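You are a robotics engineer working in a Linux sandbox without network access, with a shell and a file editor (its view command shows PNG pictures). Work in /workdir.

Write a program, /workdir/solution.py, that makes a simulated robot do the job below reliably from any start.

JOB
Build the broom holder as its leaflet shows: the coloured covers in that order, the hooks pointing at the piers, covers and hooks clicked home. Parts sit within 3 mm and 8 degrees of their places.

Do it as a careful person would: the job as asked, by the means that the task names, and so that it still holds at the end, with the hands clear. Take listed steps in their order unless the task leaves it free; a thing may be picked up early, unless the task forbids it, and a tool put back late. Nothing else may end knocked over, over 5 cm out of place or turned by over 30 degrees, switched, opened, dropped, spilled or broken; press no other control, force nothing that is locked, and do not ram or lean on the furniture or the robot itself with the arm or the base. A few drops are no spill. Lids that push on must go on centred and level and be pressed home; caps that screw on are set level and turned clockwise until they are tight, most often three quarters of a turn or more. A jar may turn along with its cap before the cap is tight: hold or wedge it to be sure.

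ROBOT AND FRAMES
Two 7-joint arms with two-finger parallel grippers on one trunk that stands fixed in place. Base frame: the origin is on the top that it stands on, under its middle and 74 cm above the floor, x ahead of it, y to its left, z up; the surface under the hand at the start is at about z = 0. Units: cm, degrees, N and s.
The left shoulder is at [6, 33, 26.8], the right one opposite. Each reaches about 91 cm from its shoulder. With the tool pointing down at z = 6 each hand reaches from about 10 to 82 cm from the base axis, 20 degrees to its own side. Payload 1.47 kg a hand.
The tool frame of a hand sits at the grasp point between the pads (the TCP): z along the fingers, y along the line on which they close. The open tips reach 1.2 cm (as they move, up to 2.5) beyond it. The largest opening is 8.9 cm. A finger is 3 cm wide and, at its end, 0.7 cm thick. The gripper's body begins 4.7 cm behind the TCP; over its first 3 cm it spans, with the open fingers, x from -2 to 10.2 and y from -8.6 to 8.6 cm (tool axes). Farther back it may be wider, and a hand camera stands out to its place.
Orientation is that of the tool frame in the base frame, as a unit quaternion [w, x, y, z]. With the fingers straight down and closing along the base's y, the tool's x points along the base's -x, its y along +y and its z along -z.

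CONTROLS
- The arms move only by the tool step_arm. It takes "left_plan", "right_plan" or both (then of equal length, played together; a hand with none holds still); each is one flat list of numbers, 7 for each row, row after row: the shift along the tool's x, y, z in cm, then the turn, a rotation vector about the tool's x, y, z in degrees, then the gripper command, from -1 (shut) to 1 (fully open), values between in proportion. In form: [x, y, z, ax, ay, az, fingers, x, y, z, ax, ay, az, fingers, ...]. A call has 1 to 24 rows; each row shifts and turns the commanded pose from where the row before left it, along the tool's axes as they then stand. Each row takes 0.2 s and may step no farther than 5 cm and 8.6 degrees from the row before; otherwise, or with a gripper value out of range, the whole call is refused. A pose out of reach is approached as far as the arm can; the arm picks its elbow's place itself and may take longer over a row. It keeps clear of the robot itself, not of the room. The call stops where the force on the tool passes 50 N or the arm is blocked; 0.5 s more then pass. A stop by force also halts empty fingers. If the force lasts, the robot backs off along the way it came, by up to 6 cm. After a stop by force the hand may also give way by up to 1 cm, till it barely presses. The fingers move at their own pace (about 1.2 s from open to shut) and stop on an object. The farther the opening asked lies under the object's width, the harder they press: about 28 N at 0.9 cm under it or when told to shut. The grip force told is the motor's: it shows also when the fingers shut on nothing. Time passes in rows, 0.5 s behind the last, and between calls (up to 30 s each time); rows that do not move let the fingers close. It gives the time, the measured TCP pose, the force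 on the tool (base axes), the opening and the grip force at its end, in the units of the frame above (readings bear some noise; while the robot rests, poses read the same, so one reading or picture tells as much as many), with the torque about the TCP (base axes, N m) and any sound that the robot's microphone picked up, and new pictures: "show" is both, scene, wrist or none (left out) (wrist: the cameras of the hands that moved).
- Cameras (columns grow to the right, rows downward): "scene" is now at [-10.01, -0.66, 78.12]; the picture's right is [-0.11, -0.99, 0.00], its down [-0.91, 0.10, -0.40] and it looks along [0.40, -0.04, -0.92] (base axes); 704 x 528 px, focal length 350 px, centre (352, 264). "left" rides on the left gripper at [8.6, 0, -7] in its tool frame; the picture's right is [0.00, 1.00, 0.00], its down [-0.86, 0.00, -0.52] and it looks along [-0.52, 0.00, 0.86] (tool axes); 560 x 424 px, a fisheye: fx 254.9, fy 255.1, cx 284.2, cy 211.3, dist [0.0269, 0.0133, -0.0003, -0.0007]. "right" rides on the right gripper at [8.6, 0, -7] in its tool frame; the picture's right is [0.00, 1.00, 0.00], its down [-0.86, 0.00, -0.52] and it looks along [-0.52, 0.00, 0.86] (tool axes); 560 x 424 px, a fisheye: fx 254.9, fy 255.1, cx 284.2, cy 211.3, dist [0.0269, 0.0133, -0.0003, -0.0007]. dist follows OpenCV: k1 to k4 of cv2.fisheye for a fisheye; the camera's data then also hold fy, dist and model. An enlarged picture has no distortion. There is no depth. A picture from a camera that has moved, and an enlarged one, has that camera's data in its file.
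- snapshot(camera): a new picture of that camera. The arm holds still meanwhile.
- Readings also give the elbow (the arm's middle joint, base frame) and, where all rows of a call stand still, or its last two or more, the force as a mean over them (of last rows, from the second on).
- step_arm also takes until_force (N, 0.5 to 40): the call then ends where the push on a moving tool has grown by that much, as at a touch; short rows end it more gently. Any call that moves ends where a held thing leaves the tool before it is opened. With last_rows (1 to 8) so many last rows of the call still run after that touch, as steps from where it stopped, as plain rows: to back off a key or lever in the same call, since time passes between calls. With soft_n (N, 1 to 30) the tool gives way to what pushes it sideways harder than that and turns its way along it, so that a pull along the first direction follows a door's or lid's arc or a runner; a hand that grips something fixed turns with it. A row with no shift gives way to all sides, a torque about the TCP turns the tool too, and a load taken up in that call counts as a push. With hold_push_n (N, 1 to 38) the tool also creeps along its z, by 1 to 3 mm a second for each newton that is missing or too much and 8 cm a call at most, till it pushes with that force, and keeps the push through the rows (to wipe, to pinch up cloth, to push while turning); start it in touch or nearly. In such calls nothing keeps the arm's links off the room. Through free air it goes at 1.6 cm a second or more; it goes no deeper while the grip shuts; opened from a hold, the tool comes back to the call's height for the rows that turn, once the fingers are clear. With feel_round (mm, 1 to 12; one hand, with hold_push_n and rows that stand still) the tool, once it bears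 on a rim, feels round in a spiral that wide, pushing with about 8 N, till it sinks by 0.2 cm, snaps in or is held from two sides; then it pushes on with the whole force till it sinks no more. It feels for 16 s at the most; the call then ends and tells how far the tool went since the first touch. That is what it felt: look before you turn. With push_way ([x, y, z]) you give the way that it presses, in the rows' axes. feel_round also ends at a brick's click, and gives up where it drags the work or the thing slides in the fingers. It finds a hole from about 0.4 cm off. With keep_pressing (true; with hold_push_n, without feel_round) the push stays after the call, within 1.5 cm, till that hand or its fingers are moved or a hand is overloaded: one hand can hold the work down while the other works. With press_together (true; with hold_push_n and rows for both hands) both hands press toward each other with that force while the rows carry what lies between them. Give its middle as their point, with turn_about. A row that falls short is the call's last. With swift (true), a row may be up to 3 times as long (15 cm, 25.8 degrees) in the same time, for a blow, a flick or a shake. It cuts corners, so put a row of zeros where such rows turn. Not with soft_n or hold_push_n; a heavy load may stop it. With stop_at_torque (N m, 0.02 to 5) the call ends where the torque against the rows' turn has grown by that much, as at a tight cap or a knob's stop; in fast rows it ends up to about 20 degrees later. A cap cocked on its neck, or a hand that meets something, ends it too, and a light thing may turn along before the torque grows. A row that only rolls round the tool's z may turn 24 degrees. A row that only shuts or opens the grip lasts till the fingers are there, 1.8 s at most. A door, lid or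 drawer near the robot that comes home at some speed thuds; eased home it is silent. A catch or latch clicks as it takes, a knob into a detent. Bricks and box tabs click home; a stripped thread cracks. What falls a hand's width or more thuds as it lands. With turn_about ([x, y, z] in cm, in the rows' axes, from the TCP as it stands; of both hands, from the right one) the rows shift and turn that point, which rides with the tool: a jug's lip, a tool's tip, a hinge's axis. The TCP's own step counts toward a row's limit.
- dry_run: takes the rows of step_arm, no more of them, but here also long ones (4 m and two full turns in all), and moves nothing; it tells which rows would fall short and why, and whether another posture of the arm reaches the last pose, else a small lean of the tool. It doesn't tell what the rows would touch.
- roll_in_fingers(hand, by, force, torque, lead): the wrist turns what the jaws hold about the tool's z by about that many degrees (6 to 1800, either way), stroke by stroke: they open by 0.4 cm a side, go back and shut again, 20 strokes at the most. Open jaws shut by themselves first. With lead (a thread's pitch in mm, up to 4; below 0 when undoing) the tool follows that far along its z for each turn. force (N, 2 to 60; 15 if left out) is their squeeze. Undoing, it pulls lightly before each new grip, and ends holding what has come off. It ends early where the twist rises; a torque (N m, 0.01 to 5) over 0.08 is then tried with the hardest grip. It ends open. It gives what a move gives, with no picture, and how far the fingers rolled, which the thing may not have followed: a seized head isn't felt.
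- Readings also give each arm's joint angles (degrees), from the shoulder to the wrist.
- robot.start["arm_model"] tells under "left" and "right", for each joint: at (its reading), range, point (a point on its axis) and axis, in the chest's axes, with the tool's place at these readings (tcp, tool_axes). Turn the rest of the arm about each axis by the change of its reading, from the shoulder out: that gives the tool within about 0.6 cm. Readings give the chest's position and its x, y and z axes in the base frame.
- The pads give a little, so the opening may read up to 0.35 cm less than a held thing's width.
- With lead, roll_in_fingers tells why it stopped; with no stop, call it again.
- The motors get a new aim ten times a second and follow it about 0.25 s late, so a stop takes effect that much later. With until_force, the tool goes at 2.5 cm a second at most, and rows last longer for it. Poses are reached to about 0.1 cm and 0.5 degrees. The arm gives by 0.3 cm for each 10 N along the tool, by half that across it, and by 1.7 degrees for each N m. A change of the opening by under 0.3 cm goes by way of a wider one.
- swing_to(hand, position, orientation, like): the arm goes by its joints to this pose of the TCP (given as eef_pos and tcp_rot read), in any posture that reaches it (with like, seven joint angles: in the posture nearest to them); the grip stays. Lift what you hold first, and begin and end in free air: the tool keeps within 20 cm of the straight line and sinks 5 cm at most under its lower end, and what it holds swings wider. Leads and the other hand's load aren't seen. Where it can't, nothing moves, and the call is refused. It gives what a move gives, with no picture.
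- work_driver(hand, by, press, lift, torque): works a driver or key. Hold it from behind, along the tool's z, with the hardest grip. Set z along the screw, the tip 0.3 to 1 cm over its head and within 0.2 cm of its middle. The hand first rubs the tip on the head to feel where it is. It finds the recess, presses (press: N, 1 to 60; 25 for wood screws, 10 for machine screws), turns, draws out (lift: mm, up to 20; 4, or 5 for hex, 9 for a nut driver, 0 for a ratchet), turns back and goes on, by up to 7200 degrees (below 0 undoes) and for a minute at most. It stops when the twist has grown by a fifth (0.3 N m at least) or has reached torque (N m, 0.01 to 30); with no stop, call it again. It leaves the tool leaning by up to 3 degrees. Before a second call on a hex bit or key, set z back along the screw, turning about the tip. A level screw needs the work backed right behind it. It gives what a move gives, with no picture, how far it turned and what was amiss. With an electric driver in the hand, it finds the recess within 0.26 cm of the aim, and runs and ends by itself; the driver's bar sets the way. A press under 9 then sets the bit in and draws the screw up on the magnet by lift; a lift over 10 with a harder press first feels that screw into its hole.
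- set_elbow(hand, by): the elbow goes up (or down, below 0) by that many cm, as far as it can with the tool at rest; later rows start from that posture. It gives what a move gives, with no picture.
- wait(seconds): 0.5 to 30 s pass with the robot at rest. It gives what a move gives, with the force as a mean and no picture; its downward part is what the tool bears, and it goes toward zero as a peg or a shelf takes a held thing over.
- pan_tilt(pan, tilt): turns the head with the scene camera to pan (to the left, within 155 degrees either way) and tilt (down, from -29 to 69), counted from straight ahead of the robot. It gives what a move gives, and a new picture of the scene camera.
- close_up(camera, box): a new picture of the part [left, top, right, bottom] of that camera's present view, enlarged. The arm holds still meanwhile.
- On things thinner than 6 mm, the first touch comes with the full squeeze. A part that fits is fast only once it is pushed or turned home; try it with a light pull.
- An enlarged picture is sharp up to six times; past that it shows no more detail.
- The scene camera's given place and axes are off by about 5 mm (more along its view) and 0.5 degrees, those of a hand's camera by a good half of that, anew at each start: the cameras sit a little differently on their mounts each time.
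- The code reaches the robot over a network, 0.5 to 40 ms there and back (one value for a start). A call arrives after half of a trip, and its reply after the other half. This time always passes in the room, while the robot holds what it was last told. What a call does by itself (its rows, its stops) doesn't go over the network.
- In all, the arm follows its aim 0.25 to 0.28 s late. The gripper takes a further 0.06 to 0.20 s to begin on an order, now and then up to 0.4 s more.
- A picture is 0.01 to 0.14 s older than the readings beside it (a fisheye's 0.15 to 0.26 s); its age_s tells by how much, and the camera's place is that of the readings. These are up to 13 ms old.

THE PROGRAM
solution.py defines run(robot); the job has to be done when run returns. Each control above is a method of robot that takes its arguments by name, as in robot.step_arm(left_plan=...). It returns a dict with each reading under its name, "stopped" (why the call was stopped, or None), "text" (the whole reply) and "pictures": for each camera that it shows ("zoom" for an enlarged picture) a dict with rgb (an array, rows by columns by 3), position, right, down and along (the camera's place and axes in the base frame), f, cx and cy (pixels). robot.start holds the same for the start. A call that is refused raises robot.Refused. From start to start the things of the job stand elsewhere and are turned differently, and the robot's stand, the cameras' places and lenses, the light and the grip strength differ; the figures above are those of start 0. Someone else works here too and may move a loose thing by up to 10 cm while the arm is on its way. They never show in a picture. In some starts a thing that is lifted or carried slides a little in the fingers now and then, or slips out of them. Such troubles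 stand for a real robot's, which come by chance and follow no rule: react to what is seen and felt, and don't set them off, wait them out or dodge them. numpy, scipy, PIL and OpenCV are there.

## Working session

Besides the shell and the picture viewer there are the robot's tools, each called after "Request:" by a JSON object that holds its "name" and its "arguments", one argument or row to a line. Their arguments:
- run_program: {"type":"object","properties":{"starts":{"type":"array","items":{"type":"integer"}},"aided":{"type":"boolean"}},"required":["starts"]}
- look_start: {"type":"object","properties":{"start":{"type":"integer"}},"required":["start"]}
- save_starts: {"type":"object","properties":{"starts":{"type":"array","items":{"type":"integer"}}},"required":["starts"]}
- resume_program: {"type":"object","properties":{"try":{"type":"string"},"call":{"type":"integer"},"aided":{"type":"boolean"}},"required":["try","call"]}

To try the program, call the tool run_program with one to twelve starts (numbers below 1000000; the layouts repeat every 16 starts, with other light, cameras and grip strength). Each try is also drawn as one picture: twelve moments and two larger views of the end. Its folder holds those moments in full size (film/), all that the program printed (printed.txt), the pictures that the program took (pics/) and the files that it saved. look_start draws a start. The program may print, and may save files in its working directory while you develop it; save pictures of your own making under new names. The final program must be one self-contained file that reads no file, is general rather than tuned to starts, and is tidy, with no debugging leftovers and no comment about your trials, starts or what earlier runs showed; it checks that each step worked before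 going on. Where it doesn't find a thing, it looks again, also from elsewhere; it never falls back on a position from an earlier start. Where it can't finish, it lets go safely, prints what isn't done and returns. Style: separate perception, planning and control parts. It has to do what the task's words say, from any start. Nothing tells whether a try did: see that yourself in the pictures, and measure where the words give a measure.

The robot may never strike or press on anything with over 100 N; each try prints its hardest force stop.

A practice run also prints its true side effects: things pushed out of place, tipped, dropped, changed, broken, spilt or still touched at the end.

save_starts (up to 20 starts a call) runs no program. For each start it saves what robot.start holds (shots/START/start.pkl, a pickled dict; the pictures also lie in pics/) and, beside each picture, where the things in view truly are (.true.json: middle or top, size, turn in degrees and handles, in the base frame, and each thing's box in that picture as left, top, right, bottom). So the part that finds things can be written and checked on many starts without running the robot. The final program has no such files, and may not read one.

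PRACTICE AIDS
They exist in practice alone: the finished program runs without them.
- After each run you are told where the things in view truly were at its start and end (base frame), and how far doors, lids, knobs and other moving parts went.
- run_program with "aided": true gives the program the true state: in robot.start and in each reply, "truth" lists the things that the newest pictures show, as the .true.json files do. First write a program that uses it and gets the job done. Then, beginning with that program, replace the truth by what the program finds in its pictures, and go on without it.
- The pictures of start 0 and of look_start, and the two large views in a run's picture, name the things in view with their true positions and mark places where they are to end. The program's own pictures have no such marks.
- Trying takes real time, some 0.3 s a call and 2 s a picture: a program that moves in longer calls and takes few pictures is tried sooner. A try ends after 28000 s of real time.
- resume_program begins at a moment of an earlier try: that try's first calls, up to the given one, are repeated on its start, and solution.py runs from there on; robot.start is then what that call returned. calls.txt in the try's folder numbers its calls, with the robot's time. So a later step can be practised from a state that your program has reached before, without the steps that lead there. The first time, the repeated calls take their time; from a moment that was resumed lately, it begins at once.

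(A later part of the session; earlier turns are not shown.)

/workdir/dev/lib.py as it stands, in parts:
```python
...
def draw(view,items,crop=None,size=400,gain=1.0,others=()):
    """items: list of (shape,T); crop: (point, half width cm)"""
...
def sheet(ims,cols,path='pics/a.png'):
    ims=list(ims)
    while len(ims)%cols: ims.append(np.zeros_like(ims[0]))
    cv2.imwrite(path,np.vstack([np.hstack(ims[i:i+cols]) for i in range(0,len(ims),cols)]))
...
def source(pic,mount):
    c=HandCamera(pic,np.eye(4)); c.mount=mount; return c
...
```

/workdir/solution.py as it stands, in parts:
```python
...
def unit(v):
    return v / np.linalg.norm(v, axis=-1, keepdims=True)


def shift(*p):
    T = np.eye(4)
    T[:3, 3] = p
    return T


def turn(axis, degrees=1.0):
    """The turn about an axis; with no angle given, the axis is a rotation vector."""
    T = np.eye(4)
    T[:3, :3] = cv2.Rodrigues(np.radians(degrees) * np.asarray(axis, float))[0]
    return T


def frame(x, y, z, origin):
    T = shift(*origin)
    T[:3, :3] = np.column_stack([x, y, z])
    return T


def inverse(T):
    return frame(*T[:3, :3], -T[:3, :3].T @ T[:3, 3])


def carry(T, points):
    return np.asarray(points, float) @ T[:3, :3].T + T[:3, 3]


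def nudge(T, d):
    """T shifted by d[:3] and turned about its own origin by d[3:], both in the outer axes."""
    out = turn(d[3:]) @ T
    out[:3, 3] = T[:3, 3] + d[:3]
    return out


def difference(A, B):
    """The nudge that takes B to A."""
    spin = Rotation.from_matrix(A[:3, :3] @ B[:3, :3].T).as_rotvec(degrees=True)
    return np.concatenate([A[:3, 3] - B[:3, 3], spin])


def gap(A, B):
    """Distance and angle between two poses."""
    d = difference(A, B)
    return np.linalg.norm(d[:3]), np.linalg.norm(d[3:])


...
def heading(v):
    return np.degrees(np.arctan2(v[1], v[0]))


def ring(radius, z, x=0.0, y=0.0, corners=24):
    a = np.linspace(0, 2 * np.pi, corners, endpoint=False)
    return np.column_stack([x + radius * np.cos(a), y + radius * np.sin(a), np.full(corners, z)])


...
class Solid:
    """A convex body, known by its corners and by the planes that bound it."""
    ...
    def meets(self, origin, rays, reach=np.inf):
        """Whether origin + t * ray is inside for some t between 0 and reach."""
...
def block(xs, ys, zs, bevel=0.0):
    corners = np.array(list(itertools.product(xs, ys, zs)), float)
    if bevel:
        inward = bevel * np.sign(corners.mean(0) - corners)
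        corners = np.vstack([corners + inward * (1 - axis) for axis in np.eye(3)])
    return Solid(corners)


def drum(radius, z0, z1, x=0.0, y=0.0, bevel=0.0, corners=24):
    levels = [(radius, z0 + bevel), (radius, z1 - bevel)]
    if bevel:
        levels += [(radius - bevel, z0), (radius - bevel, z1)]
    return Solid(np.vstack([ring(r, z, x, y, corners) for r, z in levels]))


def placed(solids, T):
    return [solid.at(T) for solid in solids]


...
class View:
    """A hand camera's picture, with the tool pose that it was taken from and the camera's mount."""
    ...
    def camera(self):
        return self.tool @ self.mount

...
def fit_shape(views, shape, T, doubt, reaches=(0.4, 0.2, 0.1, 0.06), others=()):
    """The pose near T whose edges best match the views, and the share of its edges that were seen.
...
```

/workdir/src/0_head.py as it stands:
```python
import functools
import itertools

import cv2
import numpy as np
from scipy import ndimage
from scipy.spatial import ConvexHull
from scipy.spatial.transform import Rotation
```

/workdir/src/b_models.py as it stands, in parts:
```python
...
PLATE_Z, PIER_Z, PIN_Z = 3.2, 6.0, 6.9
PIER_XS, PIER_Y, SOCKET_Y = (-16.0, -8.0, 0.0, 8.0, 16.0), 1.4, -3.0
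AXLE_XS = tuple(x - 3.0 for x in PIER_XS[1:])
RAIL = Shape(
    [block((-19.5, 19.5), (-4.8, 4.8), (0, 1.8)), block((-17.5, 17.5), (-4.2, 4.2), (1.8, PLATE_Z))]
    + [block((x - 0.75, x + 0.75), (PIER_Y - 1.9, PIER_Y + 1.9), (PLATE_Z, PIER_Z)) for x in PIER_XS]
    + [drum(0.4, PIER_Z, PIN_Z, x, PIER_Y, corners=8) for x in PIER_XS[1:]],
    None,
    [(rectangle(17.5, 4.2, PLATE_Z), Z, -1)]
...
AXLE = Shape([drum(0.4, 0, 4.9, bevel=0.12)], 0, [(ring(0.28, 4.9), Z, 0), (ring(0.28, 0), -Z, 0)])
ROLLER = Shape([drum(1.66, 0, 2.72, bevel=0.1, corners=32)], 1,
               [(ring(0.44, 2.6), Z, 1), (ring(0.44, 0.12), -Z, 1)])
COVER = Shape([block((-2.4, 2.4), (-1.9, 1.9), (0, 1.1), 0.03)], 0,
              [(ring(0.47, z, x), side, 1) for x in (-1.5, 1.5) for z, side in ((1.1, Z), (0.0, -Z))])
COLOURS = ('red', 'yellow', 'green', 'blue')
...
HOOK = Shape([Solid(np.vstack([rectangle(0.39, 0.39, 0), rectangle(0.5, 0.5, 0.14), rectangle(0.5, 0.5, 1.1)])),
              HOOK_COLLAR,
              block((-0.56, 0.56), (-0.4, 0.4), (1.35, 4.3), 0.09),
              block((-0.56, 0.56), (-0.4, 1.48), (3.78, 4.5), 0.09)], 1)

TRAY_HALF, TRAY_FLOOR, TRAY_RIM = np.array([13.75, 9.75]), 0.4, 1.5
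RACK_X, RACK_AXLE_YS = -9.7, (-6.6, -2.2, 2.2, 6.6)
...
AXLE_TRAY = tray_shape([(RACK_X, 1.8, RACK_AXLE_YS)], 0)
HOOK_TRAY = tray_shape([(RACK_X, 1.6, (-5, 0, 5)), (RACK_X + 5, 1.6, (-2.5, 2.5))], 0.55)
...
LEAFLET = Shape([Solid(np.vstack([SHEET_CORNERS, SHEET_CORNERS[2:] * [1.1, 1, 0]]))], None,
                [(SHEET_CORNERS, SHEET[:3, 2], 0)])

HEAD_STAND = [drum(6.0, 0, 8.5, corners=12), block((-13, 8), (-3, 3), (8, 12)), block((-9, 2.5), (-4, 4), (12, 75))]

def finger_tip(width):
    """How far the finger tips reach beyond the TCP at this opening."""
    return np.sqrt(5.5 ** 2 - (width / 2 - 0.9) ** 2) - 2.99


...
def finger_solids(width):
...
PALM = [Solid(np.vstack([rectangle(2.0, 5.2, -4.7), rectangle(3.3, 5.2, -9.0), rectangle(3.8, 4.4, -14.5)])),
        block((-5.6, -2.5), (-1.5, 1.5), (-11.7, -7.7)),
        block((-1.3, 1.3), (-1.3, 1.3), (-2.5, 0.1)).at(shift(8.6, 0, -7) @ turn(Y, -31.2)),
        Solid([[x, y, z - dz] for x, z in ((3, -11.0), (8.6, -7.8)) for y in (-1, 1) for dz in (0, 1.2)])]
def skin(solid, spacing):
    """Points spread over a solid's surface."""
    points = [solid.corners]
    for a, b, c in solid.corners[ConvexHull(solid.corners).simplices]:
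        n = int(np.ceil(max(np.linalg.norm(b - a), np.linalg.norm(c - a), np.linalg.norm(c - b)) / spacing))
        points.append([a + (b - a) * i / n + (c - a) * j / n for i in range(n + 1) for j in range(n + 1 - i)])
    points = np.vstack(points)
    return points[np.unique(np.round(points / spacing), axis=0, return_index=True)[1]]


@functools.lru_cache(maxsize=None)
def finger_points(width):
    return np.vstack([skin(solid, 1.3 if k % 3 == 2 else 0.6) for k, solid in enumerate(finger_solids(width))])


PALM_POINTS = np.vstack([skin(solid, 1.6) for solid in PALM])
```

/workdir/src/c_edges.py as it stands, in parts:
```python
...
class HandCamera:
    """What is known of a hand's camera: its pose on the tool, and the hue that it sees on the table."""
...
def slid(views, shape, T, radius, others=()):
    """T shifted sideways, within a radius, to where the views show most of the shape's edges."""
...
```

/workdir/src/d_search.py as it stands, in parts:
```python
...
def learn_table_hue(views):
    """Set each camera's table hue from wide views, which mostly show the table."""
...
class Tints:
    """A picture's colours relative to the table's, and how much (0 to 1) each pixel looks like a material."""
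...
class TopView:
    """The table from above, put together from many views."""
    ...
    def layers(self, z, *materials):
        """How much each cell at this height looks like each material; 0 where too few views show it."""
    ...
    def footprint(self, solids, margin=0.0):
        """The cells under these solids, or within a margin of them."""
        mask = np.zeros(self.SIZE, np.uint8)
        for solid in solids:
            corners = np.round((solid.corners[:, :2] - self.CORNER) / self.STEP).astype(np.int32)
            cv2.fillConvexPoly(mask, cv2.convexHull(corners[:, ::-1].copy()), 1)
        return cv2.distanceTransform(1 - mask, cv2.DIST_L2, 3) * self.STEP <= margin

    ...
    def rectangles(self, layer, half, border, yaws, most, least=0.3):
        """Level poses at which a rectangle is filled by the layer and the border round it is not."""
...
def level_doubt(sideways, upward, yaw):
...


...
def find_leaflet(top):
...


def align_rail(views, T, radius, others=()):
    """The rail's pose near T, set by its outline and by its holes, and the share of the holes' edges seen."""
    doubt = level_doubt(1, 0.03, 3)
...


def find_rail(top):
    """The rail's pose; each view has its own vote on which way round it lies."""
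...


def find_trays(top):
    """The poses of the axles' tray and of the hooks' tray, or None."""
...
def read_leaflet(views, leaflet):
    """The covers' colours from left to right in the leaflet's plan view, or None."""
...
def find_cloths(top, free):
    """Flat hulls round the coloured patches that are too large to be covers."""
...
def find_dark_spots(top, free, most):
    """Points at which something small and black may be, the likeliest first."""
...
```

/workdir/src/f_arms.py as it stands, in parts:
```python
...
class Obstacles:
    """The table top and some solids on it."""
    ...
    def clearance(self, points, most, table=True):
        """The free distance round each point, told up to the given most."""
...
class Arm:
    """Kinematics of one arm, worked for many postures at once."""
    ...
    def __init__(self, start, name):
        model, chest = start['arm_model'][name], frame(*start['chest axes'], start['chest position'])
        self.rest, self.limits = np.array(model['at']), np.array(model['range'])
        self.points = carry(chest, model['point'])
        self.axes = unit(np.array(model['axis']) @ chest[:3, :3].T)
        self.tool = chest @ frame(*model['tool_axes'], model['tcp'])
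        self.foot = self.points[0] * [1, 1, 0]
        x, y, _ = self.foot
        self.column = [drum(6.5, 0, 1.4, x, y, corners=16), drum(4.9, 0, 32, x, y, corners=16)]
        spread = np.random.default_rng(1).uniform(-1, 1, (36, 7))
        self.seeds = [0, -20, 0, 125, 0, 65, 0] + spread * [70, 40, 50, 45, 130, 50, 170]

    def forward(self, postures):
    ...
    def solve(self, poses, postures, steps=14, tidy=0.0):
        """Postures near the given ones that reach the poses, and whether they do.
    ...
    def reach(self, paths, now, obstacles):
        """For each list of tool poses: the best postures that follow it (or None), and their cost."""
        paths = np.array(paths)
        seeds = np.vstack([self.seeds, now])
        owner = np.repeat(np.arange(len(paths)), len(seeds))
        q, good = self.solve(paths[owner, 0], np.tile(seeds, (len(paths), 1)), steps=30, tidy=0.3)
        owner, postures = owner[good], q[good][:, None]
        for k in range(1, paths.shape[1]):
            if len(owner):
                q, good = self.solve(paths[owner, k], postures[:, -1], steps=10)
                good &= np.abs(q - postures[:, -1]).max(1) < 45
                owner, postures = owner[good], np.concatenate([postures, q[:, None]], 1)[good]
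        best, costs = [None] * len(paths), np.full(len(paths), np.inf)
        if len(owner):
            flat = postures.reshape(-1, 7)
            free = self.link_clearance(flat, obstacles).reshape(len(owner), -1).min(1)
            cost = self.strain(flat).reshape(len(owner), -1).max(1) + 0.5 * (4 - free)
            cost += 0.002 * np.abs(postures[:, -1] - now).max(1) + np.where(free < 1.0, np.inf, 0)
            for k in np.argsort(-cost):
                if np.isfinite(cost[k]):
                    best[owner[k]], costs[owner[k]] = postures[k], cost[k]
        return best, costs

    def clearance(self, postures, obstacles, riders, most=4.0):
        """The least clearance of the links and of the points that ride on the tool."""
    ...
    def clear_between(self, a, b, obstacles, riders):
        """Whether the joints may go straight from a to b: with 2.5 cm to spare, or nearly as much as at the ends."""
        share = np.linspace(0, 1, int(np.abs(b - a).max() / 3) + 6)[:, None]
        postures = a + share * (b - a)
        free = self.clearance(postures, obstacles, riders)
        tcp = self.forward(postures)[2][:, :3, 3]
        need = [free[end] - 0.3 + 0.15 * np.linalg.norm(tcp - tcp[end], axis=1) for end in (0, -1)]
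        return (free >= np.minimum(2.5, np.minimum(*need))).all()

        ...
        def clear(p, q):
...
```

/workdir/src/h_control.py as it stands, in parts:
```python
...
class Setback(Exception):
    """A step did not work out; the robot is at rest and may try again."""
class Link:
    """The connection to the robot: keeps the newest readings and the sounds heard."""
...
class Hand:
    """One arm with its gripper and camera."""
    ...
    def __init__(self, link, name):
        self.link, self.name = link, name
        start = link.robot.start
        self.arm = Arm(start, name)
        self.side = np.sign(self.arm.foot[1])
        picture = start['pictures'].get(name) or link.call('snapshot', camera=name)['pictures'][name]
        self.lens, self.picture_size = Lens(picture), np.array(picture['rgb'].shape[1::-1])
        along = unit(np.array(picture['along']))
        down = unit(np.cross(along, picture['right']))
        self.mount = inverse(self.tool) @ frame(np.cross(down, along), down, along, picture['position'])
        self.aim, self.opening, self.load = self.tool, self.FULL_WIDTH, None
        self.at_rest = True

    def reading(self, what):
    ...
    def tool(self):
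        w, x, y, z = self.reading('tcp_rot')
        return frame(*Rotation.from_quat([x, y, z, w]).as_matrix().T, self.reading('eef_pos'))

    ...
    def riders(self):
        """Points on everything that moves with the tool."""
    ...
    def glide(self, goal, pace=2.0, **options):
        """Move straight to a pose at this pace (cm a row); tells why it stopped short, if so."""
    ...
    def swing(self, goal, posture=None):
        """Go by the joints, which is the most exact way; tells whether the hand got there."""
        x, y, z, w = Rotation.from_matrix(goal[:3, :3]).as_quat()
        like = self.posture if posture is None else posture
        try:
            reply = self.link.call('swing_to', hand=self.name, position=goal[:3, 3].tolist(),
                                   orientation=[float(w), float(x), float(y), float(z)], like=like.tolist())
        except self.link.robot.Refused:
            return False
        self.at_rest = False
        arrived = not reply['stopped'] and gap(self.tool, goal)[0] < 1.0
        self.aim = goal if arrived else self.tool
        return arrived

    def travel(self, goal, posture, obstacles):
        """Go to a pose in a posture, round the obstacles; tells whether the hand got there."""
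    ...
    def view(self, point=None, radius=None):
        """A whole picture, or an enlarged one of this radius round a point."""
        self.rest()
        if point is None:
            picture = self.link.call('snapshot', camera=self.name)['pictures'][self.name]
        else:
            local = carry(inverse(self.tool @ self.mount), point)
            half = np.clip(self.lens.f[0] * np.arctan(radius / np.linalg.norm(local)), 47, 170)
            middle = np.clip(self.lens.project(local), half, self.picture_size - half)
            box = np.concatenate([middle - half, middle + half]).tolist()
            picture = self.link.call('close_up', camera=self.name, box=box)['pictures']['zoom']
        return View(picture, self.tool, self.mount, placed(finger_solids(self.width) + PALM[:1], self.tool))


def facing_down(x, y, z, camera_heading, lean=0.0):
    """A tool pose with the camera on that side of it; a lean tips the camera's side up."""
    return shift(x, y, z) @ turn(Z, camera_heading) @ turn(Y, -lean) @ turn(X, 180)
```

```bash
cd /workdir && python3 - <<'EOF'
s=open('src/0_head.py').read()
s=s.replace("import functools\nimport itertools\n","import functools\nimport heapq\nimport itertools\nfrom dataclasses import dataclass\n")
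open('src/0_head.py','w').write(s)

s=open('src/b_models.py').read()
a=s.index("TRAY_HALF, TRAY_FLOOR")
s=s[:a]+'''
@dataclass(eq=False)
class Kind:
    """What all parts of one sort have in common."""

    name: str
    shape: Shape
    symmetries: np.ndarray  # the poses that map the part onto itself
    pinches: tuple  # the axes along which fingers may close on it
    rests: tuple  # the turns in which it may be put down, each with a cost
    seats: list  # where it goes, in the rail's frame
    entry: float  # how far above its seat it first meets the rail
    clicks: bool


def symmetries(shape, spins):
    flip = shift(*shape.middle) @ turn(X, 180) @ shift(*-shape.middle)
    return np.array([turn(Z, 360 * k / spins) @ end for end in (np.eye(4), flip) for k in range(spins)])


UPRIGHT = np.eye(4)
AXLES = Kind('axle', AXLE, symmetries(AXLE, 18), (Y,), ((turn(X, 90), 0),),
             [shift(x, PIER_Y, 2.0) for x in AXLE_XS], 1.2, False)
ROLLERS = Kind('roller', ROLLER, symmetries(ROLLER, 18), (Y,), ((UPRIGHT, 0),),
               [shift(x, PIER_Y, PLATE_Z) for x in AXLE_XS], PIN_Z - PLATE_Z, False)
COVERS = Kind('cover', COVER, symmetries(COVER, 2), (Y, X), ((UPRIGHT, 0),),
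              [shift(x + 1.5, PIER_Y, PIER_Z) for x in AXLE_XS], PIN_Z - PIER_Z, True)
HOOKS = Kind('hook', HOOK, np.array([UPRIGHT]), (X, -X, Y, -Y, Z, -Z),
             ((UPRIGHT, 0), (turn(X, 98), 1.0), (turn(X, -75), 1.2), (turn(Y, 94), 2.0), (turn(Y, -94), 2.0)),
             [shift(x, SOCKET_Y, 2.1) for x in PIER_XS], 1.1, True)

'''+s[a:]
s=s.replace('''def finger_points(width):
    return np.vstack([skin(solid, 1.3 if k % 3 == 2 else 0.6) for k, solid in enumerate(finger_solids(width))])
''','''def finger_points(width):
    """Points on the fingers, closest together at the tips."""
    fine, coarse = (np.vstack([skin(solid, spacing) for solid in finger_solids(width)]) for spacing in (0.45, 1.1))
    return np.vstack([fine[fine[:, 2] > finger_tip(width) - 1.6], coarse])
''')
s=s.replace('''    points = [solid.corners]
    for a, b, c in''','''    points = [solid.corners]
    for a, b, c in''')
open('src/b_models.py','w').write(s)

s=open('src/f_arms.py').read()
s=s.replace('''        spread = np.random.default_rng(1).uniform(-1, 1, (36, 7))
        self.seeds = [0, -20, 0, 125, 0, 65, 0] + spread * [70, 40, 50, 45, 130, 50, 170]
''','''        self.seeds = np.array([[swivel, -20, -swivel, 120, twist, bend, roll] for roll in (-120, 0, 120)
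                               for swivel, twist, bend in ((0, 0, 75), (35, 70, 75), (-35, -70, 75), (0, 150, -40))], float)
''')
s=s.replace('''        seeds = np.vstack([self.seeds, now])
        owner = np.repeat(np.arange(len(paths)), len(seeds))
        q, good = self.solve(paths[owner, 0], np.tile(seeds, (len(paths), 1)), steps=30, tidy=0.3)
''','''        seeds = np.tile(np.vstack([now, self.seeds]), (len(paths), 1, 1))
        wrists = paths[:, 0, :3, 3] - 25 * paths[:, 0, :3, 2] - self.foot
        seeds[:, 1:, 0] += np.sign(self.axes[0, 2]) * heading(wrists.T)[:, None]
        owner = np.repeat(np.arange(len(paths)), seeds.shape[1])
        q, good = self.solve(paths[owner, 0], seeds.reshape(-1, 7), steps=30, tidy=0.3)
''')
s=s.replace("with 2.5 cm to spare","with 1.5 cm to spare").replace("np.minimum(2.5, np.minimum(*need))","np.minimum(1.5, np.minimum(*need))")
open('src/f_arms.py','w').write(s)

s=open('src/h_control.py').read()
a=s.index("        self.lens, self.picture_size"); b=s.index("        self.aim, self.opening")
s=s[:a]+'''        self.offset = np.zeros(3)
        self.camera = HandCamera(picture, self.tool)
'''+s[b:]
s=s.replace("self.reading('eef_pos'))","self.reading('eef_pos') + self.offset)").replace("position=goal[:3, 3].tolist()","position=(goal[:3, 3] - self.offset).tolist()")
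s=s.replace("self.tool @ self.mount","self.tool @ self.camera.mount").replace("self.lens.","self.camera.lens.").replace("self.picture_size","self.camera.size").replace("View(picture, self.tool, self.mount,","View(picture, self.tool, self.camera,")
s=s[:s.index("def facing_down")].rstrip()+"\n\n\n"
open('src/h_control.py','w').write(s)
EOF
cat > src/e_world.py <<'EOF'
# --------------------------------------------------------------------------
# Perception 3: what is known of the table
# --------------------------------------------------------------------------

@dataclass(eq=False)
class Part:
    """A loose part and its pose, or a fitted one and its pose in the rail's frame."""

    kind: Kind
    pose: np.ndarray
    colour: str = ''

    @property
    def middle(self):
        return carry(self.pose, self.kind.shape.middle)

    @property
    def solids(self):
        return placed(self.kind.shape.solids, self.pose)


class World:
    """The poses of everything on the table."""

    def __init__(self, fixtures):
        self.fixtures = fixtures
        self.leaflet = self.rail = None
        self.trays, self.cloths, self.loose, self.fitted, self.spots = [], [], [], [], []

    def tall_things(self):
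        if self.leaflet is None:
            return self.fixtures + [Solid([[x, y, z] for x, z in ((42, 0), (57, 26), (90, 26), (90, 0)) for y in (-90, 90)])]
        return self.fixtures + placed(LEAFLET.solids + [WALL], self.leaflet)

    def on_rail(self, without=None):
        return placed([solid for part in self.fitted if part is not without for solid in part.solids], self.rail)

    def solids(self, without=None):
        """Everything hard whose shape is known."""
        solids = self.tall_things() + placed(RAIL.solids, self.rail) + self.on_rail(without)
        for shape, T in zip((AXLE_TRAY, HOOK_TRAY), self.trays):
            solids += placed(shape.solids, T)
        return solids + [solid for part in self.loose if part is not without for solid in part.solids]

    def near(self, point, radius, without=None):
        """The solids that come within a radius of a point."""
        return [solid for solid in self.solids(without) if solid.clearance(point) < radius]

    def floor(self, point):
        """The height of the tray's floor or of the table under a point."""
        return TRAY_FLOOR * any((np.abs(carry(inverse(T), point)[:2]) < TRAY_HALF).all() for T in self.trays)

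    def open_table(self, top):
        """The cells of a top view on which loose parts may be."""
        return ~top.footprint(self.tall_things() + placed(RAIL.solids, self.rail))

    def take_stock(self, top):
        """Find the parts that stand as they are laid out, the cloths, and the dark spots that may be hooks."""
        free = self.open_table(top)
        self.cloths = find_cloths(top, free)
        self.loose = [Part(AXLES, self.trays[0] @ shift(RACK_X, y, TRAY_FLOOR)) for y in RACK_AXLE_YS]
        for colour, layer in zip(COLOURS, top.layers(1.2, *COLOURS)):
            guesses = top.rectangles(layer * free, (2.4, 1.9), 1.0, np.arange(0, 180, 10), 4, 0.2)
            self.add_level(top.views, COVERS, guesses, 1, colour)
        self.add_level(top.views, ROLLERS, [shift(*spot[:2], 0) for spot in find_dark_spots(top, free, 16)], 4)
        known = [solid for part in self.loose for solid in part.solids]
        self.spots = find_dark_spots(top, free & ~top.footprint(known, 0.7), 14)

    def add_level(self, views, kind, guesses, most, colour=''):
        fits = []
        for guess in guesses:
            guess = slid(views, kind.shape, shift(0, 0, self.floor(guess[:3, 3])) @ guess, 1.0)
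            fits.append(fit_shape(views, kind.shape, guess, level_doubt(1, 0.1, 8), (0.5, 0.3, 0.2)))
        for T, share in sorted(fits, key=lambda fit: -fit[1])[:most]:
            if share > 0.48 and all(gap(T, part.pose)[0] > 1 for part in self.loose):
                self.loose.append(Part(kind, T, colour))


EOF
python3 - <<'EOF'
s=open('/workdir/src/b_models.py').read()
s=s.replace("HEAD_STAND = [","WALL = block((17, 60), (-150, 150), (0, 120))\nHEAD_STAND = [")
open('/workdir/src/b_models.py','w').write(s)
EOF
cat > src/g_grasps.py <<'EOF'
# --------------------------------------------------------------------------
# Planning 2: where to look from, how to grip, and where to put things down
# --------------------------------------------------------------------------

CRUISE = 9.8  # the hands and their loads travel above this height
CLUTTER = block((-30, 90), (-120, 120), (0, 7.3))


def facing_down(camera_heading, lean=0.0):
    """The tool's axes with the camera on that side of it; a lean tips the camera's side up."""
    return turn(Z, camera_heading) @ turn(Y, -lean) @ turn(X, 180)


def camera_at(hand, point, axes):
    """The tool pose with these axes that puts the camera at a point."""
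    return shift(*(point - (axes @ hand.camera.mount)[:3, 3])) @ axes


def airspace(world):
    return Obstacles(world.tall_things() + [CLUTTER])


def in_reach(hand, paths, costs, world, batch=8):
    """Yield (cost, path, postures) for those paths of tool poses that the arm can follow, cheap ones first."""
    order = [k for k in np.argsort(costs) if np.isfinite(costs[k])]
    tall, ready = Obstacles(world.tall_things() + [CLUTTER.at(shift(0, 0, -5))]), []
    for first in range(0, len(order), batch):
        chosen = order[first:first + batch]
        for k, postures, strain in zip(chosen, *hand.arm.reach([paths[k] for k in chosen], hand.posture, tall)):
            if postures is not None:
                heapq.heappush(ready, (costs[k] + strain, k, postures))
        while ready and (first + batch >= len(order) or ready[0][0] < costs[order[first + batch]] + 0.7):
            cost, k, postures = heapq.heappop(ready)
            yield cost, paths[k], postures


def look_poses(hand, world, point, distance, taken, without=None):
    """Yield tool poses and postures that show a point from another side than the views taken."""
    axes = np.array([facing_down(h, lean) for lean in (-15, 0, 15, 30, 45, 60) for h in range(0, 360, 15)])
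    sight = (axes @ hand.camera.mount)[:, :3, :3] @ unit(np.array([0, -0.12, 1]))
    poses = np.array([camera_at(hand, point - distance * ray, T) for ray, T in zip(sight, axes)])
    slant = np.degrees(np.arccos(-sight[:, 2]))
    costs = ((slant - 33) / 30) ** 2 + 0.004 * np.array([gap(T, hand.tool)[1] for T in poses])
    for view in taken:
        apart = np.degrees(np.arccos(np.clip(sight @ unit(point - view.camera[:3, 3]), -1, 1)))
        costs += 4 * np.maximum(0, 1 - apart / 60) ** 2
    costs += 0.5 * sum(solid.meets(point, -sight, distance) for solid in world.solids(without))
    for solid, aside in itertools.product(world.tall_things(), ring(2.0, 0, corners=4)):
        costs += 1.0 * solid.meets(point + aside, -sight, distance)
    costs[airspace(world).least(poses, hand.riders(), 3.0) < 2.0] = np.inf
    for _, (pose,), (posture,) in in_reach(hand, poses[:, None], costs, world):
        yield pose, posture


def thickness(solids, xs, zs):
    """For a grid in x and z, the least and the greatest y of the solids (nan where there is none)."""
    cells = np.stack(np.meshgrid(xs, [0.0], zs, [1.0], indexing='ij'), -1)[:, 0, :, 0]
    low, high = np.full((2, len(xs), len(zs)), np.nan)
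    for solid in solids:
        slope = np.where(np.abs(solid.planes[:, 1]) < 1e-6, 1e-6, solid.planes[:, 1])
        y = -(cells @ solid.planes.T) / slope
        first, last = y[..., slope < 0].max(-1), y[..., slope > 0].min(-1)
        low = np.fmin(low, np.where(first < last, first, np.nan))
        high = np.fmax(high, np.where(first < last, last, np.nan))
    return low, high


@dataclass(eq=False)
class Grip:
    """The tool's pose in a part's frame, the width held, and how poor the hold is."""

    pose: np.ndarray
    width: float
    cost: float


def grips_along(shape, axes):
    """All grips with the tool in these axes, the firmest first."""
    solids = placed(shape.solids, inverse(axes))
    corners = carry(inverse(axes), shape.corners)
    (x0, _, z0), (x1, _, z1) = corners.min(0), corners.max(0)
    xs, zs = np.arange(x0 + 0.03, x1, 0.08), np.arange(z0 + 0.03, z1, 0.08)
    low, high = thickness(solids, xs, zs)
    x, z = np.meshgrid(xs, zs, indexing='ij')
    sides = np.arange(-2.7, 2.8, 0.3) + carry(inverse(axes), shape.middle)[0]
    grips = []
    for side, tip in itertools.product(sides, np.arange(z0 + 0.4, min(z0 + 3.0, z1 + 0.9), 0.13)):
        beyond = np.where(np.isnan(low), np.inf, np.maximum(np.abs(x - side) - 1.5, z - tip))
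        if (beyond < -0.1).sum() < 12:
            continue
        left, right = low[beyond < 0.15].min(), high[beyond < 0.15].max()
        pinched = (beyond < -0.1) & (low < left + 0.04) & (high > right - 0.04)
        if pinched.sum() < 12 or right - left < 0.6:
            continue
        across, along, width = x[pinched], z[pinched], round(right - left, 1)
        cost = (0.25 / np.hypot(across.std(), along.std()) + 0.06 / (along.std() + 0.02)
                + 0.2 * abs(across.mean() - side) + 0.15 * max(0, tip - z0 - 2.1) + 0.02 * width)
        grips.append(Grip(axes @ shift(side, (left + right) / 2, tip - finger_tip(width)), width, cost))
    return sorted(grips, key=lambda grip: grip.cost)


@functools.lru_cache(maxsize=None)
def grip_families(kind):
    """Lists of grips, one list for each way in which the tool may stand to the part."""
    angles = range(-90, 90, 15) if len(kind.symmetries) > 1 else range(-180, 180, 15)
    families = []
    for closing, angle in itertools.product(kind.pinches, angles):
        along = X if closing[2] else -Z
        families.append(grips_along(kind.shape, frame(np.cross(closing, along), closing, along, (0, 0, 0)) @ turn(Y, angle)))
    return [family for family in families if family]


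def tilt_of(poses):
    return np.degrees(np.arccos(np.clip(-poses[..., 2, 2], -1, 1)))


class Site:
    """A place to fetch a part from or to bring it to: the part's possible poses there, and what is round it."""

    SLACK = 0.8  # the least by which the fingers open wider than the part

    def __init__(self, world, part, poses, costs=0.0, steepest=64.0, fussiness=0.5):
        self.world, self.shape, self.poses = world, part.kind.shape, np.array(poses)
        self.costs, self.steepest, self.fussiness = costs + np.zeros(len(poses)), steepest, fussiness
        self.obstacles, self.cloths = Obstacles(world.solids(part)), Obstacles(world.cloths)
        self.tall = Obstacles(world.tall_things())

    def leaning(self, grip):
        """For each of the part's poses, what the tool's tilt costs with this grip."""
        tools = self.poses @ grip
        level = np.abs(tools[:, 2, 1]) < 0.7
        return np.where(level & (tilt_of(tools) <= self.steepest), self.costs + self.fussiness * (tilt_of(tools) / 45) ** 2, np.inf)

    def crowding(self, grip, width):
        """For each of the part's poses, what tilt and lack of room for the fingers cost with this grip."""
        costs, tools = self.leaning(grip), self.poses @ grip
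        wide, shut = finger_points(round(width + self.SLACK, 1)), finger_points(width)
        for points in (wide[::9], np.vstack([wide, shut])):
            open_ = np.flatnonzero(np.isfinite(costs))
            if len(open_):
                costs[open_[self.obstacles.least(tools[open_], points, 0.2) < 0.1]] = np.inf
        open_ = np.flatnonzero(np.isfinite(costs))
        if len(open_):
            costs[open_] += 1.2 * (0.6 - self.obstacles.least(shift(0, 0, 0.5) @ tools[open_], wide, 0.6))
            costs[open_] += 0.4 * (self.cloths.least(tools[open_], wide, 0.2, table=False) < 0)
        return costs

    def path(self, pose, grip, width):
        """The tool's poses: drawn back from the part, at it, and with the part lifted clear."""
        tool = pose @ grip
        tips = carry(tool, finger_points(width))[:, 2].min()
        lowest = min(tips, carry(pose, self.shape.corners)[:, 2].min())
        back = max((CRUISE - tips) / -tool[2, 2], 4.0)
        return np.array([tool @ shift(0, 0, -back), tool, shift(0, 0, CRUISE - lowest) @ tool])

    def ways(self, hand, grip, width):
        """Yield (cost, path, postures) for the ways in which a hand can visit the site with this grip."""
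        costs = self.crowding(grip, width)
        paths = [self.path(pose, grip, width) if np.isfinite(cost) else None for pose, cost in zip(self.poses, costs)]
        wide = finger_points(round(width + self.SLACK, 1))
        for k in np.flatnonzero(np.isfinite(costs)):
            back, at, up = paths[k]
            swept = np.array([nudge(at, share * difference(end, at)) for end in (back, up) for share in (0, 0.08, 0.2, 0.4, 0.7, 1)])
            body = self.obstacles.least(swept, PALM_POINTS, 2.0).min()
            free = self.tall.least(swept, np.vstack([wide[::4], PALM_POINTS]), 4.0, table=False).min()
            if body < 0.5 or free < 1.0 or self.obstacles.least(swept, wide, 0.2).min() < 0.08:
                costs[k] = np.inf
            costs[k] += 0.3 * (2 - body) + 0.3 * (4 - free) + 0.002 * gap(at, hand.tool)[1]
        yield from in_reach(hand, paths, costs, self.world)

    def opening(self, tool, width):
        """How wide the fingers may open there."""
        options = [round(width + slack, 1) for slack in (1.8, 1.3, self.SLACK)]
        free = [self.obstacles.least((shift(0, 0, 0.4) @ tool)[None], finger_points(wide), 0.35)[0] for wide in options]
        return options[np.argmax(np.array(free) >= free[-1] - 0.02)]


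def best_grip(family, source, target):
    """The grip of a family that suits both sites best, and its cost."""
    best, least = None, np.inf
    floor = source.leaning(family[0].pose).min() + target.leaning(family[0].pose).min()
    for grip in family:
        if grip.cost + floor > least - 0.03:
            break
        cost = grip.cost + source.crowding(grip.pose, grip.width).min()
        if cost < least:
            cost += target.crowding(grip.pose, grip.width).min()
        if cost < least:
            best, least = grip, cost
    return best, least


def plan_picks(hands, kind, source, target):
    """Yield (hand, grip, path, postures) for picks after which the same hand can visit the target, best first.

    The first of the hands is preferred.
    """
    queue, count = [], itertools.count()
    for family in grip_families(kind):
        bound = family[0].cost + source.leaning(family[0].pose).min() + target.leaning(family[0].pose).min()
        if np.isfinite(bound):
            heapq.heappush(queue, (bound, next(count), 'family', family))
    while queue:
        _, _, stage, item = heapq.heappop(queue)
        if stage == 'family':
            grip, cost = best_grip(item, source, target)
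            for rank, hand in enumerate(hands if grip else ()):
                heapq.heappush(queue, (cost + 0.8 * rank, next(count), 'grip', (hand, grip, 0.8 * rank)))
        elif stage == 'grip':
            hand, grip, extra = item
            picks = list(itertools.islice(source.ways(hand, grip.pose, grip.width), 2))
            for placing, _, _ in itertools.islice(target.ways(hand, grip.pose, grip.width), 1 if picks else 0):
                for picking, path, postures in picks:
                    cost = grip.cost + picking + placing + extra - 1.5
                    heapq.heappush(queue, (cost, next(count), 'pick', (hand, grip, path, postures)))
        else:
            yield item


def free_spots(world, hands, most=3):
    """Points on the table with room round them and in easy reach, the best first."""
    cells = np.mgrid[14:50:2.0, -56:57:2.0, 0.2:1].reshape(3, -1).T
    solids = world.solids() + world.cloths + [drum(2.5, 0, 4, *spot[:2], corners=8) for spot in world.spots]
    room = Obstacles(solids).clearance(cells, 10.0, table=False)
    radius = np.array([np.linalg.norm(cells - hand.arm.foot, axis=1) for hand in hands])
    costs = 0.1 * np.abs(radius - 40).min(0) + 0.02 * np.abs(cells[:, 1]) - 0.5 * room + np.where(room < 4, np.inf, 0)
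    spots = []
    while len(spots) < most and np.isfinite(costs.min()):
        spots.append(cells[costs.argmin()] * [1, 1, 0])
        costs[np.linalg.norm(cells - spots[-1], axis=1) < 8] = np.inf
    return spots


def resting_site(world, hands, part):
    """The site of all the poses in which a part may be put down on the free table."""
    poses, costs = [], []
    for (rank, spot), (rest, cost) in itertools.product(enumerate(free_spots(world, hands, 2)), part.kind.rests):
        corners = carry(rest, part.kind.shape.corners)
        lying = shift(*-carry(rest, part.kind.shape.middle)[:2], -corners[:, 2].min()) @ rest
        for yaw, symmetry in itertools.product(range(0, 360, 30), part.kind.symmetries[::max(len(part.kind.symmetries) // 4, 1)]):
            poses.append(shift(*spot) @ turn(Z, yaw) @ lying @ symmetry)
            costs.append(cost + 0.3 * rank)
    return Site(world, part, poses, np.array(costs))


EOF
cat > src/i_job.py <<'EOF'
# --------------------------------------------------------------------------
# The job
# --------------------------------------------------------------------------

class Job:
    """The steps of the leaflet, with the looking and checking that they need."""

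    # Camera place, heading and lean of the left hand's wide views; the right hand's are their mirror image.
    SURVEY = ((22, 47, 32, 140, 13), (38, 52, 33, 60, 13), (42, 32, 33, 0, 13),
              (42, 8, 35, -15, 25), (22, 24, 32, -140, 13), (22, 3, 33, -160, 13))

    def __init__(self, robot):
        self.link = Link(robot)
        self.hands = [Hand(self.link, name) for name in ('left', 'right')]
        self.world = World(HEAD_STAND + [solid for hand in self.hands for solid in hand.arm.column])
        self.busy = list(self.hands)
        self.colours = None

    # ---- getting about

    def rise(self, hand):
        """Lift the hand straight up to its travelling height."""
        lowest = carry(hand.tool, hand.riders())[:, 2].min()
        if lowest < CRUISE - 1.5:
            hand.glide(shift(0, 0, CRUISE - lowest) @ hand.aim)

    def go(self, hand, goal, posture=None):
        """Bring a hand to a pose in free air, with the other hand out of its way; tells whether it got there."""
        for other in [other for other in self.busy if other is not hand]:
            self.park(other)
        self.busy = [hand]
        return self.fly(hand, goal, posture)

    def fly(self, hand, goal, posture=None):
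        self.rise(hand)
        if posture is None:
            posture = next((q for _, _, (q,) in in_reach(hand, [[goal]], [0.0], self.world)), None)
        return posture is not None and hand.travel(goal, posture, airspace(self.world))

    def park(self, hand):
        for x, y in ((14, 72), (22, 68), (30, 62)):
            if self.fly(hand, shift(x, hand.side * y, 30) @ facing_down(hand.side * 80)):
                break
        self.busy = [other for other in self.busy if other is not hand]

    def look(self, hand, point, radius, count, distance=20.0, taken=(), without=None):
        """Enlarged views of a point from several sides."""
        views = []
        for _ in range(count):
            for pose, posture in itertools.islice(look_poses(hand, self.world, point, distance, [*taken, *views], without), 6):
                if self.go(hand, pose, posture):
                    views.append(hand.view(point, radius))
                    break
        return views

    def nearest_first(self, point):
        """The hands, with the one first that is better placed for a point."""
        return sorted(self.hands, key=lambda hand: np.linalg.norm(point - hand.arm.foot) - 25 * (hand in self.busy))

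    # ---- finding things

    def wide_views(self, hand, aside=(0, 0, 0)):
        views = []
        for x, y, z, camera_heading, lean in self.SURVEY:
            place = np.array([x, hand.side * y, z]) + aside
            if self.go(hand, camera_at(hand, place, facing_down(hand.side * camera_heading, lean))):
                views.append(hand.view())
        return views

    def calibrate(self, hand, views):
        """Fit the hand's camera to the rail, and shift the hand's readings so that they agree with the world."""
        world = self.world
        close = []
        for x in (0, -8, 8, -8, 8):
            close += self.look(hand, carry(world.rail, (x, 0, PLATE_Z)), 14, 1, 26.0, close[-2:])
        views = views + close
        rail, share = calibrate(views, RAIL, world.rail, [align_rail([view], world.rail, 2.0)[0] for view in views])
        if share < 0.6:
            raise Setback('the rail does not match its pictures')
        change = world.rail[:3, 3] - rail[:3, 3] if hand is self.hands[1] else -Z * rail[2, 3]
        change = change if np.linalg.norm(change) < 0.6 else -Z * rail[2, 3]
        hand.offset, hand.aim, world.rail = hand.offset + change, shift(*change) @ hand.aim, shift(*change) @ rail
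        for view in views:
            view.tool = shift(*change) @ view.tool
        return views

    def survey(self, aside=(0, 0, 0)):
        """Look over the whole table."""
        world, views = self.world, []
        for hand in self.hands:
            wide = self.wide_views(hand, aside)
            learn_table_hue(wide)
            if hand is self.hands[0]:
                top = TopView(wide, world.fixtures)
                world.leaflet, world.rail = find_leaflet(top), find_rail(top)
                if world.leaflet is None or world.rail is None:
                    raise Setback('the rail or the leaflet was not seen')
            self.calibrate(hand, wide)
            views += wide
        world.leaflet = fit_shape(views, LEAFLET, world.leaflet, level_doubt(1, 0.05, 2), (0.8, 0.4, 0.2))[0]
        top = TopView(views, world.tall_things())
        self.colours, world.trays = read_leaflet(views, world.leaflet), find_trays(top)
        if not self.colours or not world.trays:
            raise Setback('the trays or the order of the covers were not seen')
        world.take_stock(top)

    def begin(self):
        for hand in self.hands:
            x, y, z = hand.tool[:3, 3]
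            hand.glide(shift(min(38 - x, 0), 0, max(29 - z, 0)) @ hand.aim, 4.0)


EOF
cat > dev/debug.py <<'EOF'
# ---- development wrappers (not part of the final program)
import pickle,time
np.set_printoptions(precision=2,suppress=True,linewidth=200)
LOG=dict(views=[],events=[]); T0=time.time(); TAG=['']
def say(*a): print(f'[{time.time()-T0:4.0f} c{Link.n}]',*a,flush=True)
Link.n=0
_call=Link.call
def call(self,control,**kw):
    try: r=_call(self,control,**kw)
    except self.robot.Refused as e:
        say('REFUSED',control,kw.get('hand'),np.round(kw.get('position',0),1),str(e)[:200]); raise
    Link.n+=1; self.last=r
    for l in r['text'].splitlines():
        if l.lower().startswith('heard'): say('   ',l)
    return r
Link.call=call
_view=Hand.view
def view(self,point=None,radius=None):
    v=_view(self,point,radius); pic=self.link.last['pictures']; pic=pic.get('zoom') or pic[self.name]
    v.index=len(LOG['views']); v.hand=self.name
    LOG['views'].append(dict(pic={k:x for k,x in pic.items() if k!='rgb'},png=cv2.imencode('.png',pic['rgb'])[1],hand=self.name,tool=v.tool,offset=self.offset.copy(),width=self.width,point=point,tag=TAG[0],call=Link.n))
    return v
Hand.view=view
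def dump(job):
    w=job.world
    LOG['hands']={h.name:dict(mount=h.camera.mount,hue=h.camera.table_hue,offset=h.offset) for h in job.hands}
    LOG['start']={k:v for k,v in job.link.robot.start.items() if k!='pictures'}
    pickle.dump(LOG,open('log.pkl','wb'))
def state(w):
    return dict(rail=w.rail,leaflet=w.leaflet,trays=list(w.trays or []),cloths=[c.corners for c in w.cloths],spots=list(w.spots),loose=[(p.kind.name,p.pose,p.colour) for p in w.loose],fitted=[(p.kind.name,p.pose,p.colour) for p in w.fitted])
EOF
cat > dev/collect.py <<'EOF'
def run(robot):
    job=Job(robot); w=job.world
    try:
        job.begin(); job.survey()
        say('rail',w.rail[:3,3],heading(w.rail[:3,0]).round(1),job.colours,[(h.offset) for h in job.hands],len(w.loose))
        LOG['events'].append(('survey',state(w)))
        R=job.hands[1]; done=[]
        for k,spot in enumerate(w.spots[:6]):
            if any(np.linalg.norm((spot-d)[:2])<3.0 for d in done): continue
            TAG[0]=f'spot{k}'; done.append(spot)
            vs=job.look(R,spot,5.5,4)
            if len(vs)<4: say('few views',spot,len(vs))
    finally: dump(job)
    say('end')
EOF
cat >> dev/lib.py <<'EOF'
KINDS={k.name:k for k in (AXLES,ROLLERS,COVERS,HOOKS)}
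class Log:
    def __init__(self,run):
        self.dir=sorted(glob.glob(f'/workdir/runs/*{run}/log.pkl'))[-1]; self.d=d=pickle.load(open(self.dir,'rb')); self.events=d['events']; self.src={}
    def view(self,k):
        v=self.d['views'][k]; pic=dict(v['pic'],rgb=cv2.imdecode(v['png'],1)); h=self.d['hands'][v['hand']]
        if v['hand'] not in self.src:
            p0=next(x for x in self.d['views'] if x['hand']==v['hand'])
            self.src[v['hand']]=source(dict(p0['pic'],rgb=np.zeros((424,560,3))),h['mount']); self.src[v['hand']].table_hue=h['hue']
        tool=shift(*(h['offset']-v['offset']))@v['tool']
        w=View(pic,tool,self.src[v['hand']],placed(finger_solids(v['width'])+PALM[:1],tool)); w.hand=v['hand']; w.point=v['point']; w.tag=v['tag']; w.width=v['width']; return w
    def tagged(self,tag): return [self.view(k) for k,v in enumerate(self.d['views']) if v['tag']==tag]
    def tags(self): return list(dict.fromkeys(v['tag'] for v in self.d['views']))
    def world(self,st=None):
        st=st or self.events[0][1]; s=self.d['start']
        w=World(HEAD_STAND+Arm(s,'left').column+Arm(s,'right').column)
        w.rail,w.leaflet,w.trays,w.spots=st['rail'],st['leaflet'],st['trays'],st['spots']; w.cloths=[Solid(c) for c in st['cloths']]
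        w.loose=[Part(KINDS[n],T,c) for n,T,c in st['loose']]; w.fitted=[Part(KINDS[n],T,c) for n,T,c in st['fitted']]
        return w
EOF
cat src/*.py dev/debug.py dev/collect.py > solution.py && python3 -c "import solution"
```

```text
(no output)
```

Request:
{"name": "run_program", "arguments": {
  "starts": [96,115]
}}

```text
start 96: the program ran to its end; ended at 223 s after 155 calls; force stops 0; side effects: none; picture: runs/009_start96/film.png
truly, at the start (base frame, cm): holder rail middle [27.2, -5.2, 3.5], turned -91.0 degrees; steel axle middle [18.3, 35.1, 2.9], turned -90.0 degrees; rubber roller middle [4.3, 13.4, 1.4], turned 140.0 degrees; steel axle middle [18.3, 30.7, 2.9], turned -90.0 degrees; rubber roller middle [38.1, 6.4, 1.4], turned 0.0 degrees; steel axle middle [18.3, 26.3, 2.9], turned -90.0 degrees; rubber roller middle [45.0, 25.4, 1.4], turned 67.0 degrees; steel axle middle [18.3, 21.9, 2.9], turned -90.0 degrees; rubber roller middle [37.4, -11.3, 1.4], turned -148.0 degrees; red cover middle [44.7, -40.3, 0.6], turned -168.0 degrees; yellow cover middle [37.3, -32.3, 1.0], turned -90.0 degrees; green cover middle [35.5, -42.0, 1.0], turned 140.0 degrees; blue cover middle [27.4, -29.3, 1.0], turned -90.0 degrees; cloth hook middle [14.6, -28.6, 2.7], turned 1.0 degrees; cloth hook middle [15.6, -37.0, 2.1], turned 0.0 degrees; cloth hook middle [15.7, -44.7, 2.7], turned 75.0 degrees
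truly, at the end (base frame, cm): holder rail middle [27.2, -5.2, 3.5], turned -91.0 degrees; steel axle middle [18.3, 35.1, 2.9], turned -90.0 degrees; rubber roller middle [4.3, 13.4, 1.4], turned 140.0 degrees; steel axle middle [18.3, 30.7, 2.9], turned -90.0 degrees; rubber roller middle [38.1, 6.4, 1.4], turned 0.0 degrees; steel axle middle [18.3, 26.3, 2.9], turned -90.0 degrees; rubber roller middle [45.0, 25.4, 1.4], turned 67.0 degrees; steel axle middle [18.3, 21.9, 2.9], turned -90.0 degrees; rubber roller middle [37.4, -11.3, 1.4], turned -148.0 degrees; red cover middle [44.7, -40.3, 0.6], turned -168.0 degrees; yellow cover middle [37.3, -32.3, 1.0], turned -90.0 degrees; green cover middle [35.5, -42.0, 1.0], turned 140.0 degrees; blue cover middle [27.4, -29.3, 1.0], turned -90.0 degrees; cloth hook middle [14.6, -28.6, 2.7], turned 1.0 degrees; cloth hook middle [15.6, -37.0, 2.1], turned 0.0 degrees; cloth hook middle [15.7, -44.7, 2.7], turned 75.0 degrees
[ 140 c72] rail [27.22 -5.19  0.  ] -91.3 ['red', 'yellow', 'green', 'blue'] [array([ 0.  ,  0.  , -0.01]), array([-0.01,  0.02, -0.1 ])] 12
[ 262 c155] end

start 115: the program ran to its end; ended at 177 s after 123 calls; force stops 0; side effects: none; picture: runs/009_start115/film.png
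truly, at the start (base frame, cm): holder rail middle [27.7, 6.1, 3.5], turned 143.0 degrees; steel axle middle [28.3, 40.1, 2.9], turned -90.0 degrees; rubber roller middle [40.2, 48.2, 1.4], turned -55.0 degrees; steel axle middle [28.3, 35.7, 2.9], turned -90.0 degrees; rubber roller middle [27.1, 45.6, 1.4], turned 127.0 degrees; steel axle middle [28.3, 31.3, 2.9], turned -90.0 degrees; rubber roller middle [41.8, 34.9, 1.8], turned -123.0 degrees; steel axle middle [28.3, 26.9, 2.9], turned -90.0 degrees; rubber roller middle [36.9, 41.4, 1.8], turned 24.0 degrees; red cover middle [46.3, -44.6, 0.6], turned 125.0 degrees; yellow cover middle [47.0, -24.5, 1.0], turned 170.0 degrees; green cover middle [40.3, -35.7, 1.0], turned -90.0 degrees; blue cover middle [40.4, -27.3, 1.0], turned -91.0 degrees; cloth hook middle [28.5, -19.6, 2.3], turned -143.0 degrees; cloth hook middle [16.3, -28.1, 2.3], turned -63.0 degrees; cloth hook middle [25.6, -37.8, 1.2], turned 98.0 degrees
truly, at the end (base frame, cm): holder rail middle [27.7, 6.1, 3.5], turned 143.0 degrees; steel axle middle [28.3, 40.1, 2.9], turned -90.0 degrees; rubber roller middle [40.2, 48.2, 1.4], turned -55.0 degrees; steel axle middle [28.3, 35.7, 2.9], turned -90.0 degrees; rubber roller middle [27.1, 45.6, 1.4], turned 127.0 degrees; steel axle middle [28.3, 31.3, 2.9], turned -90.0 degrees; rubber roller middle [41.8, 34.9, 1.8], turned -123.0 degrees; steel axle middle [28.3, 26.9, 2.9], turned -90.0 degrees; rubber roller middle [36.9, 41.4, 1.8], turned 24.0 degrees; red cover middle [46.3, -44.6, 0.6], turned 125.0 degrees; yellow cover middle [47.0, -24.5, 1.0], turned 170.0 degrees; green cover middle [40.3, -35.7, 1.0], turned -90.0 degrees; blue cover middle [40.4, -27.3, 1.0],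 turned -91.0 degrees; cloth hook middle [28.5, -19.6, 2.3], turned -143.0 degrees; cloth hook middle [16.3, -28.1, 2.3], turned -63.0 degrees; cloth hook middle [25.6, -37.8, 1.2], turned 98.0 degrees
[ 134 c72] rail [27.67  6.1   0.  ] 143.0 ['red', 'yellow', 'green', 'blue'] [array([ 0.  ,  0.  , -0.03]), array([-0.02,  0.02,  0.07])] 12
[ 207 c123] end
```

```bash
cd /workdir && cat > dev/v1.py <<'EOF'
exec(open('/workdir/dev/lib.py').read())
ims=[]
for run in sys.argv[1:]:
    L=Log(run); print(np.array(L.world().spots).T.round(1))
    for tag in L.tags()[1:]:
        for v in L.tagged(tag):
            t=Tints(v); k=t.of('black')*t.open
            ims.append(np.hstack([draw(v,[],None,240,1.5),cv2.resize((np.dstack([k]*3)*255).astype(np.uint8),(240,240))]))
sheet(ims,4)
EOF
python3 dev/v1.py start96 start115
```

```text
[[ 16.   22.8  14.5  14.5  24.   23.5  17.2   6.2  44.2  14.   14.   14.   14.    2. ]
 [-44.8 -47.2 -37.2 -29.  -50.  -34.  -37.5  11.8  23.  -34.5 -31.8 -40.  -43.   13.8]
 [  2.2   2.    2.1   2.2   2.    2.3   2.4   3.    2.8   2.3   2.    1.7   1.5   1. ]]
[[ 28.2  34.5  25.2  16.2  25.5  35.2  36.   29.   37.2  37.5  40.   43.8  32.8  40. ]
 [-19.5 -38.  -38.8 -28.  -36.  -40.5 -28.2  44.   43.8 -26.   45.8 -41.8 -41.8  50.5]
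 [  2.1   1.8   1.8   2.3   1.7   1.9   1.7   2.1   1.8   1.4   2.3   1.8   1.7   1.4]]
```

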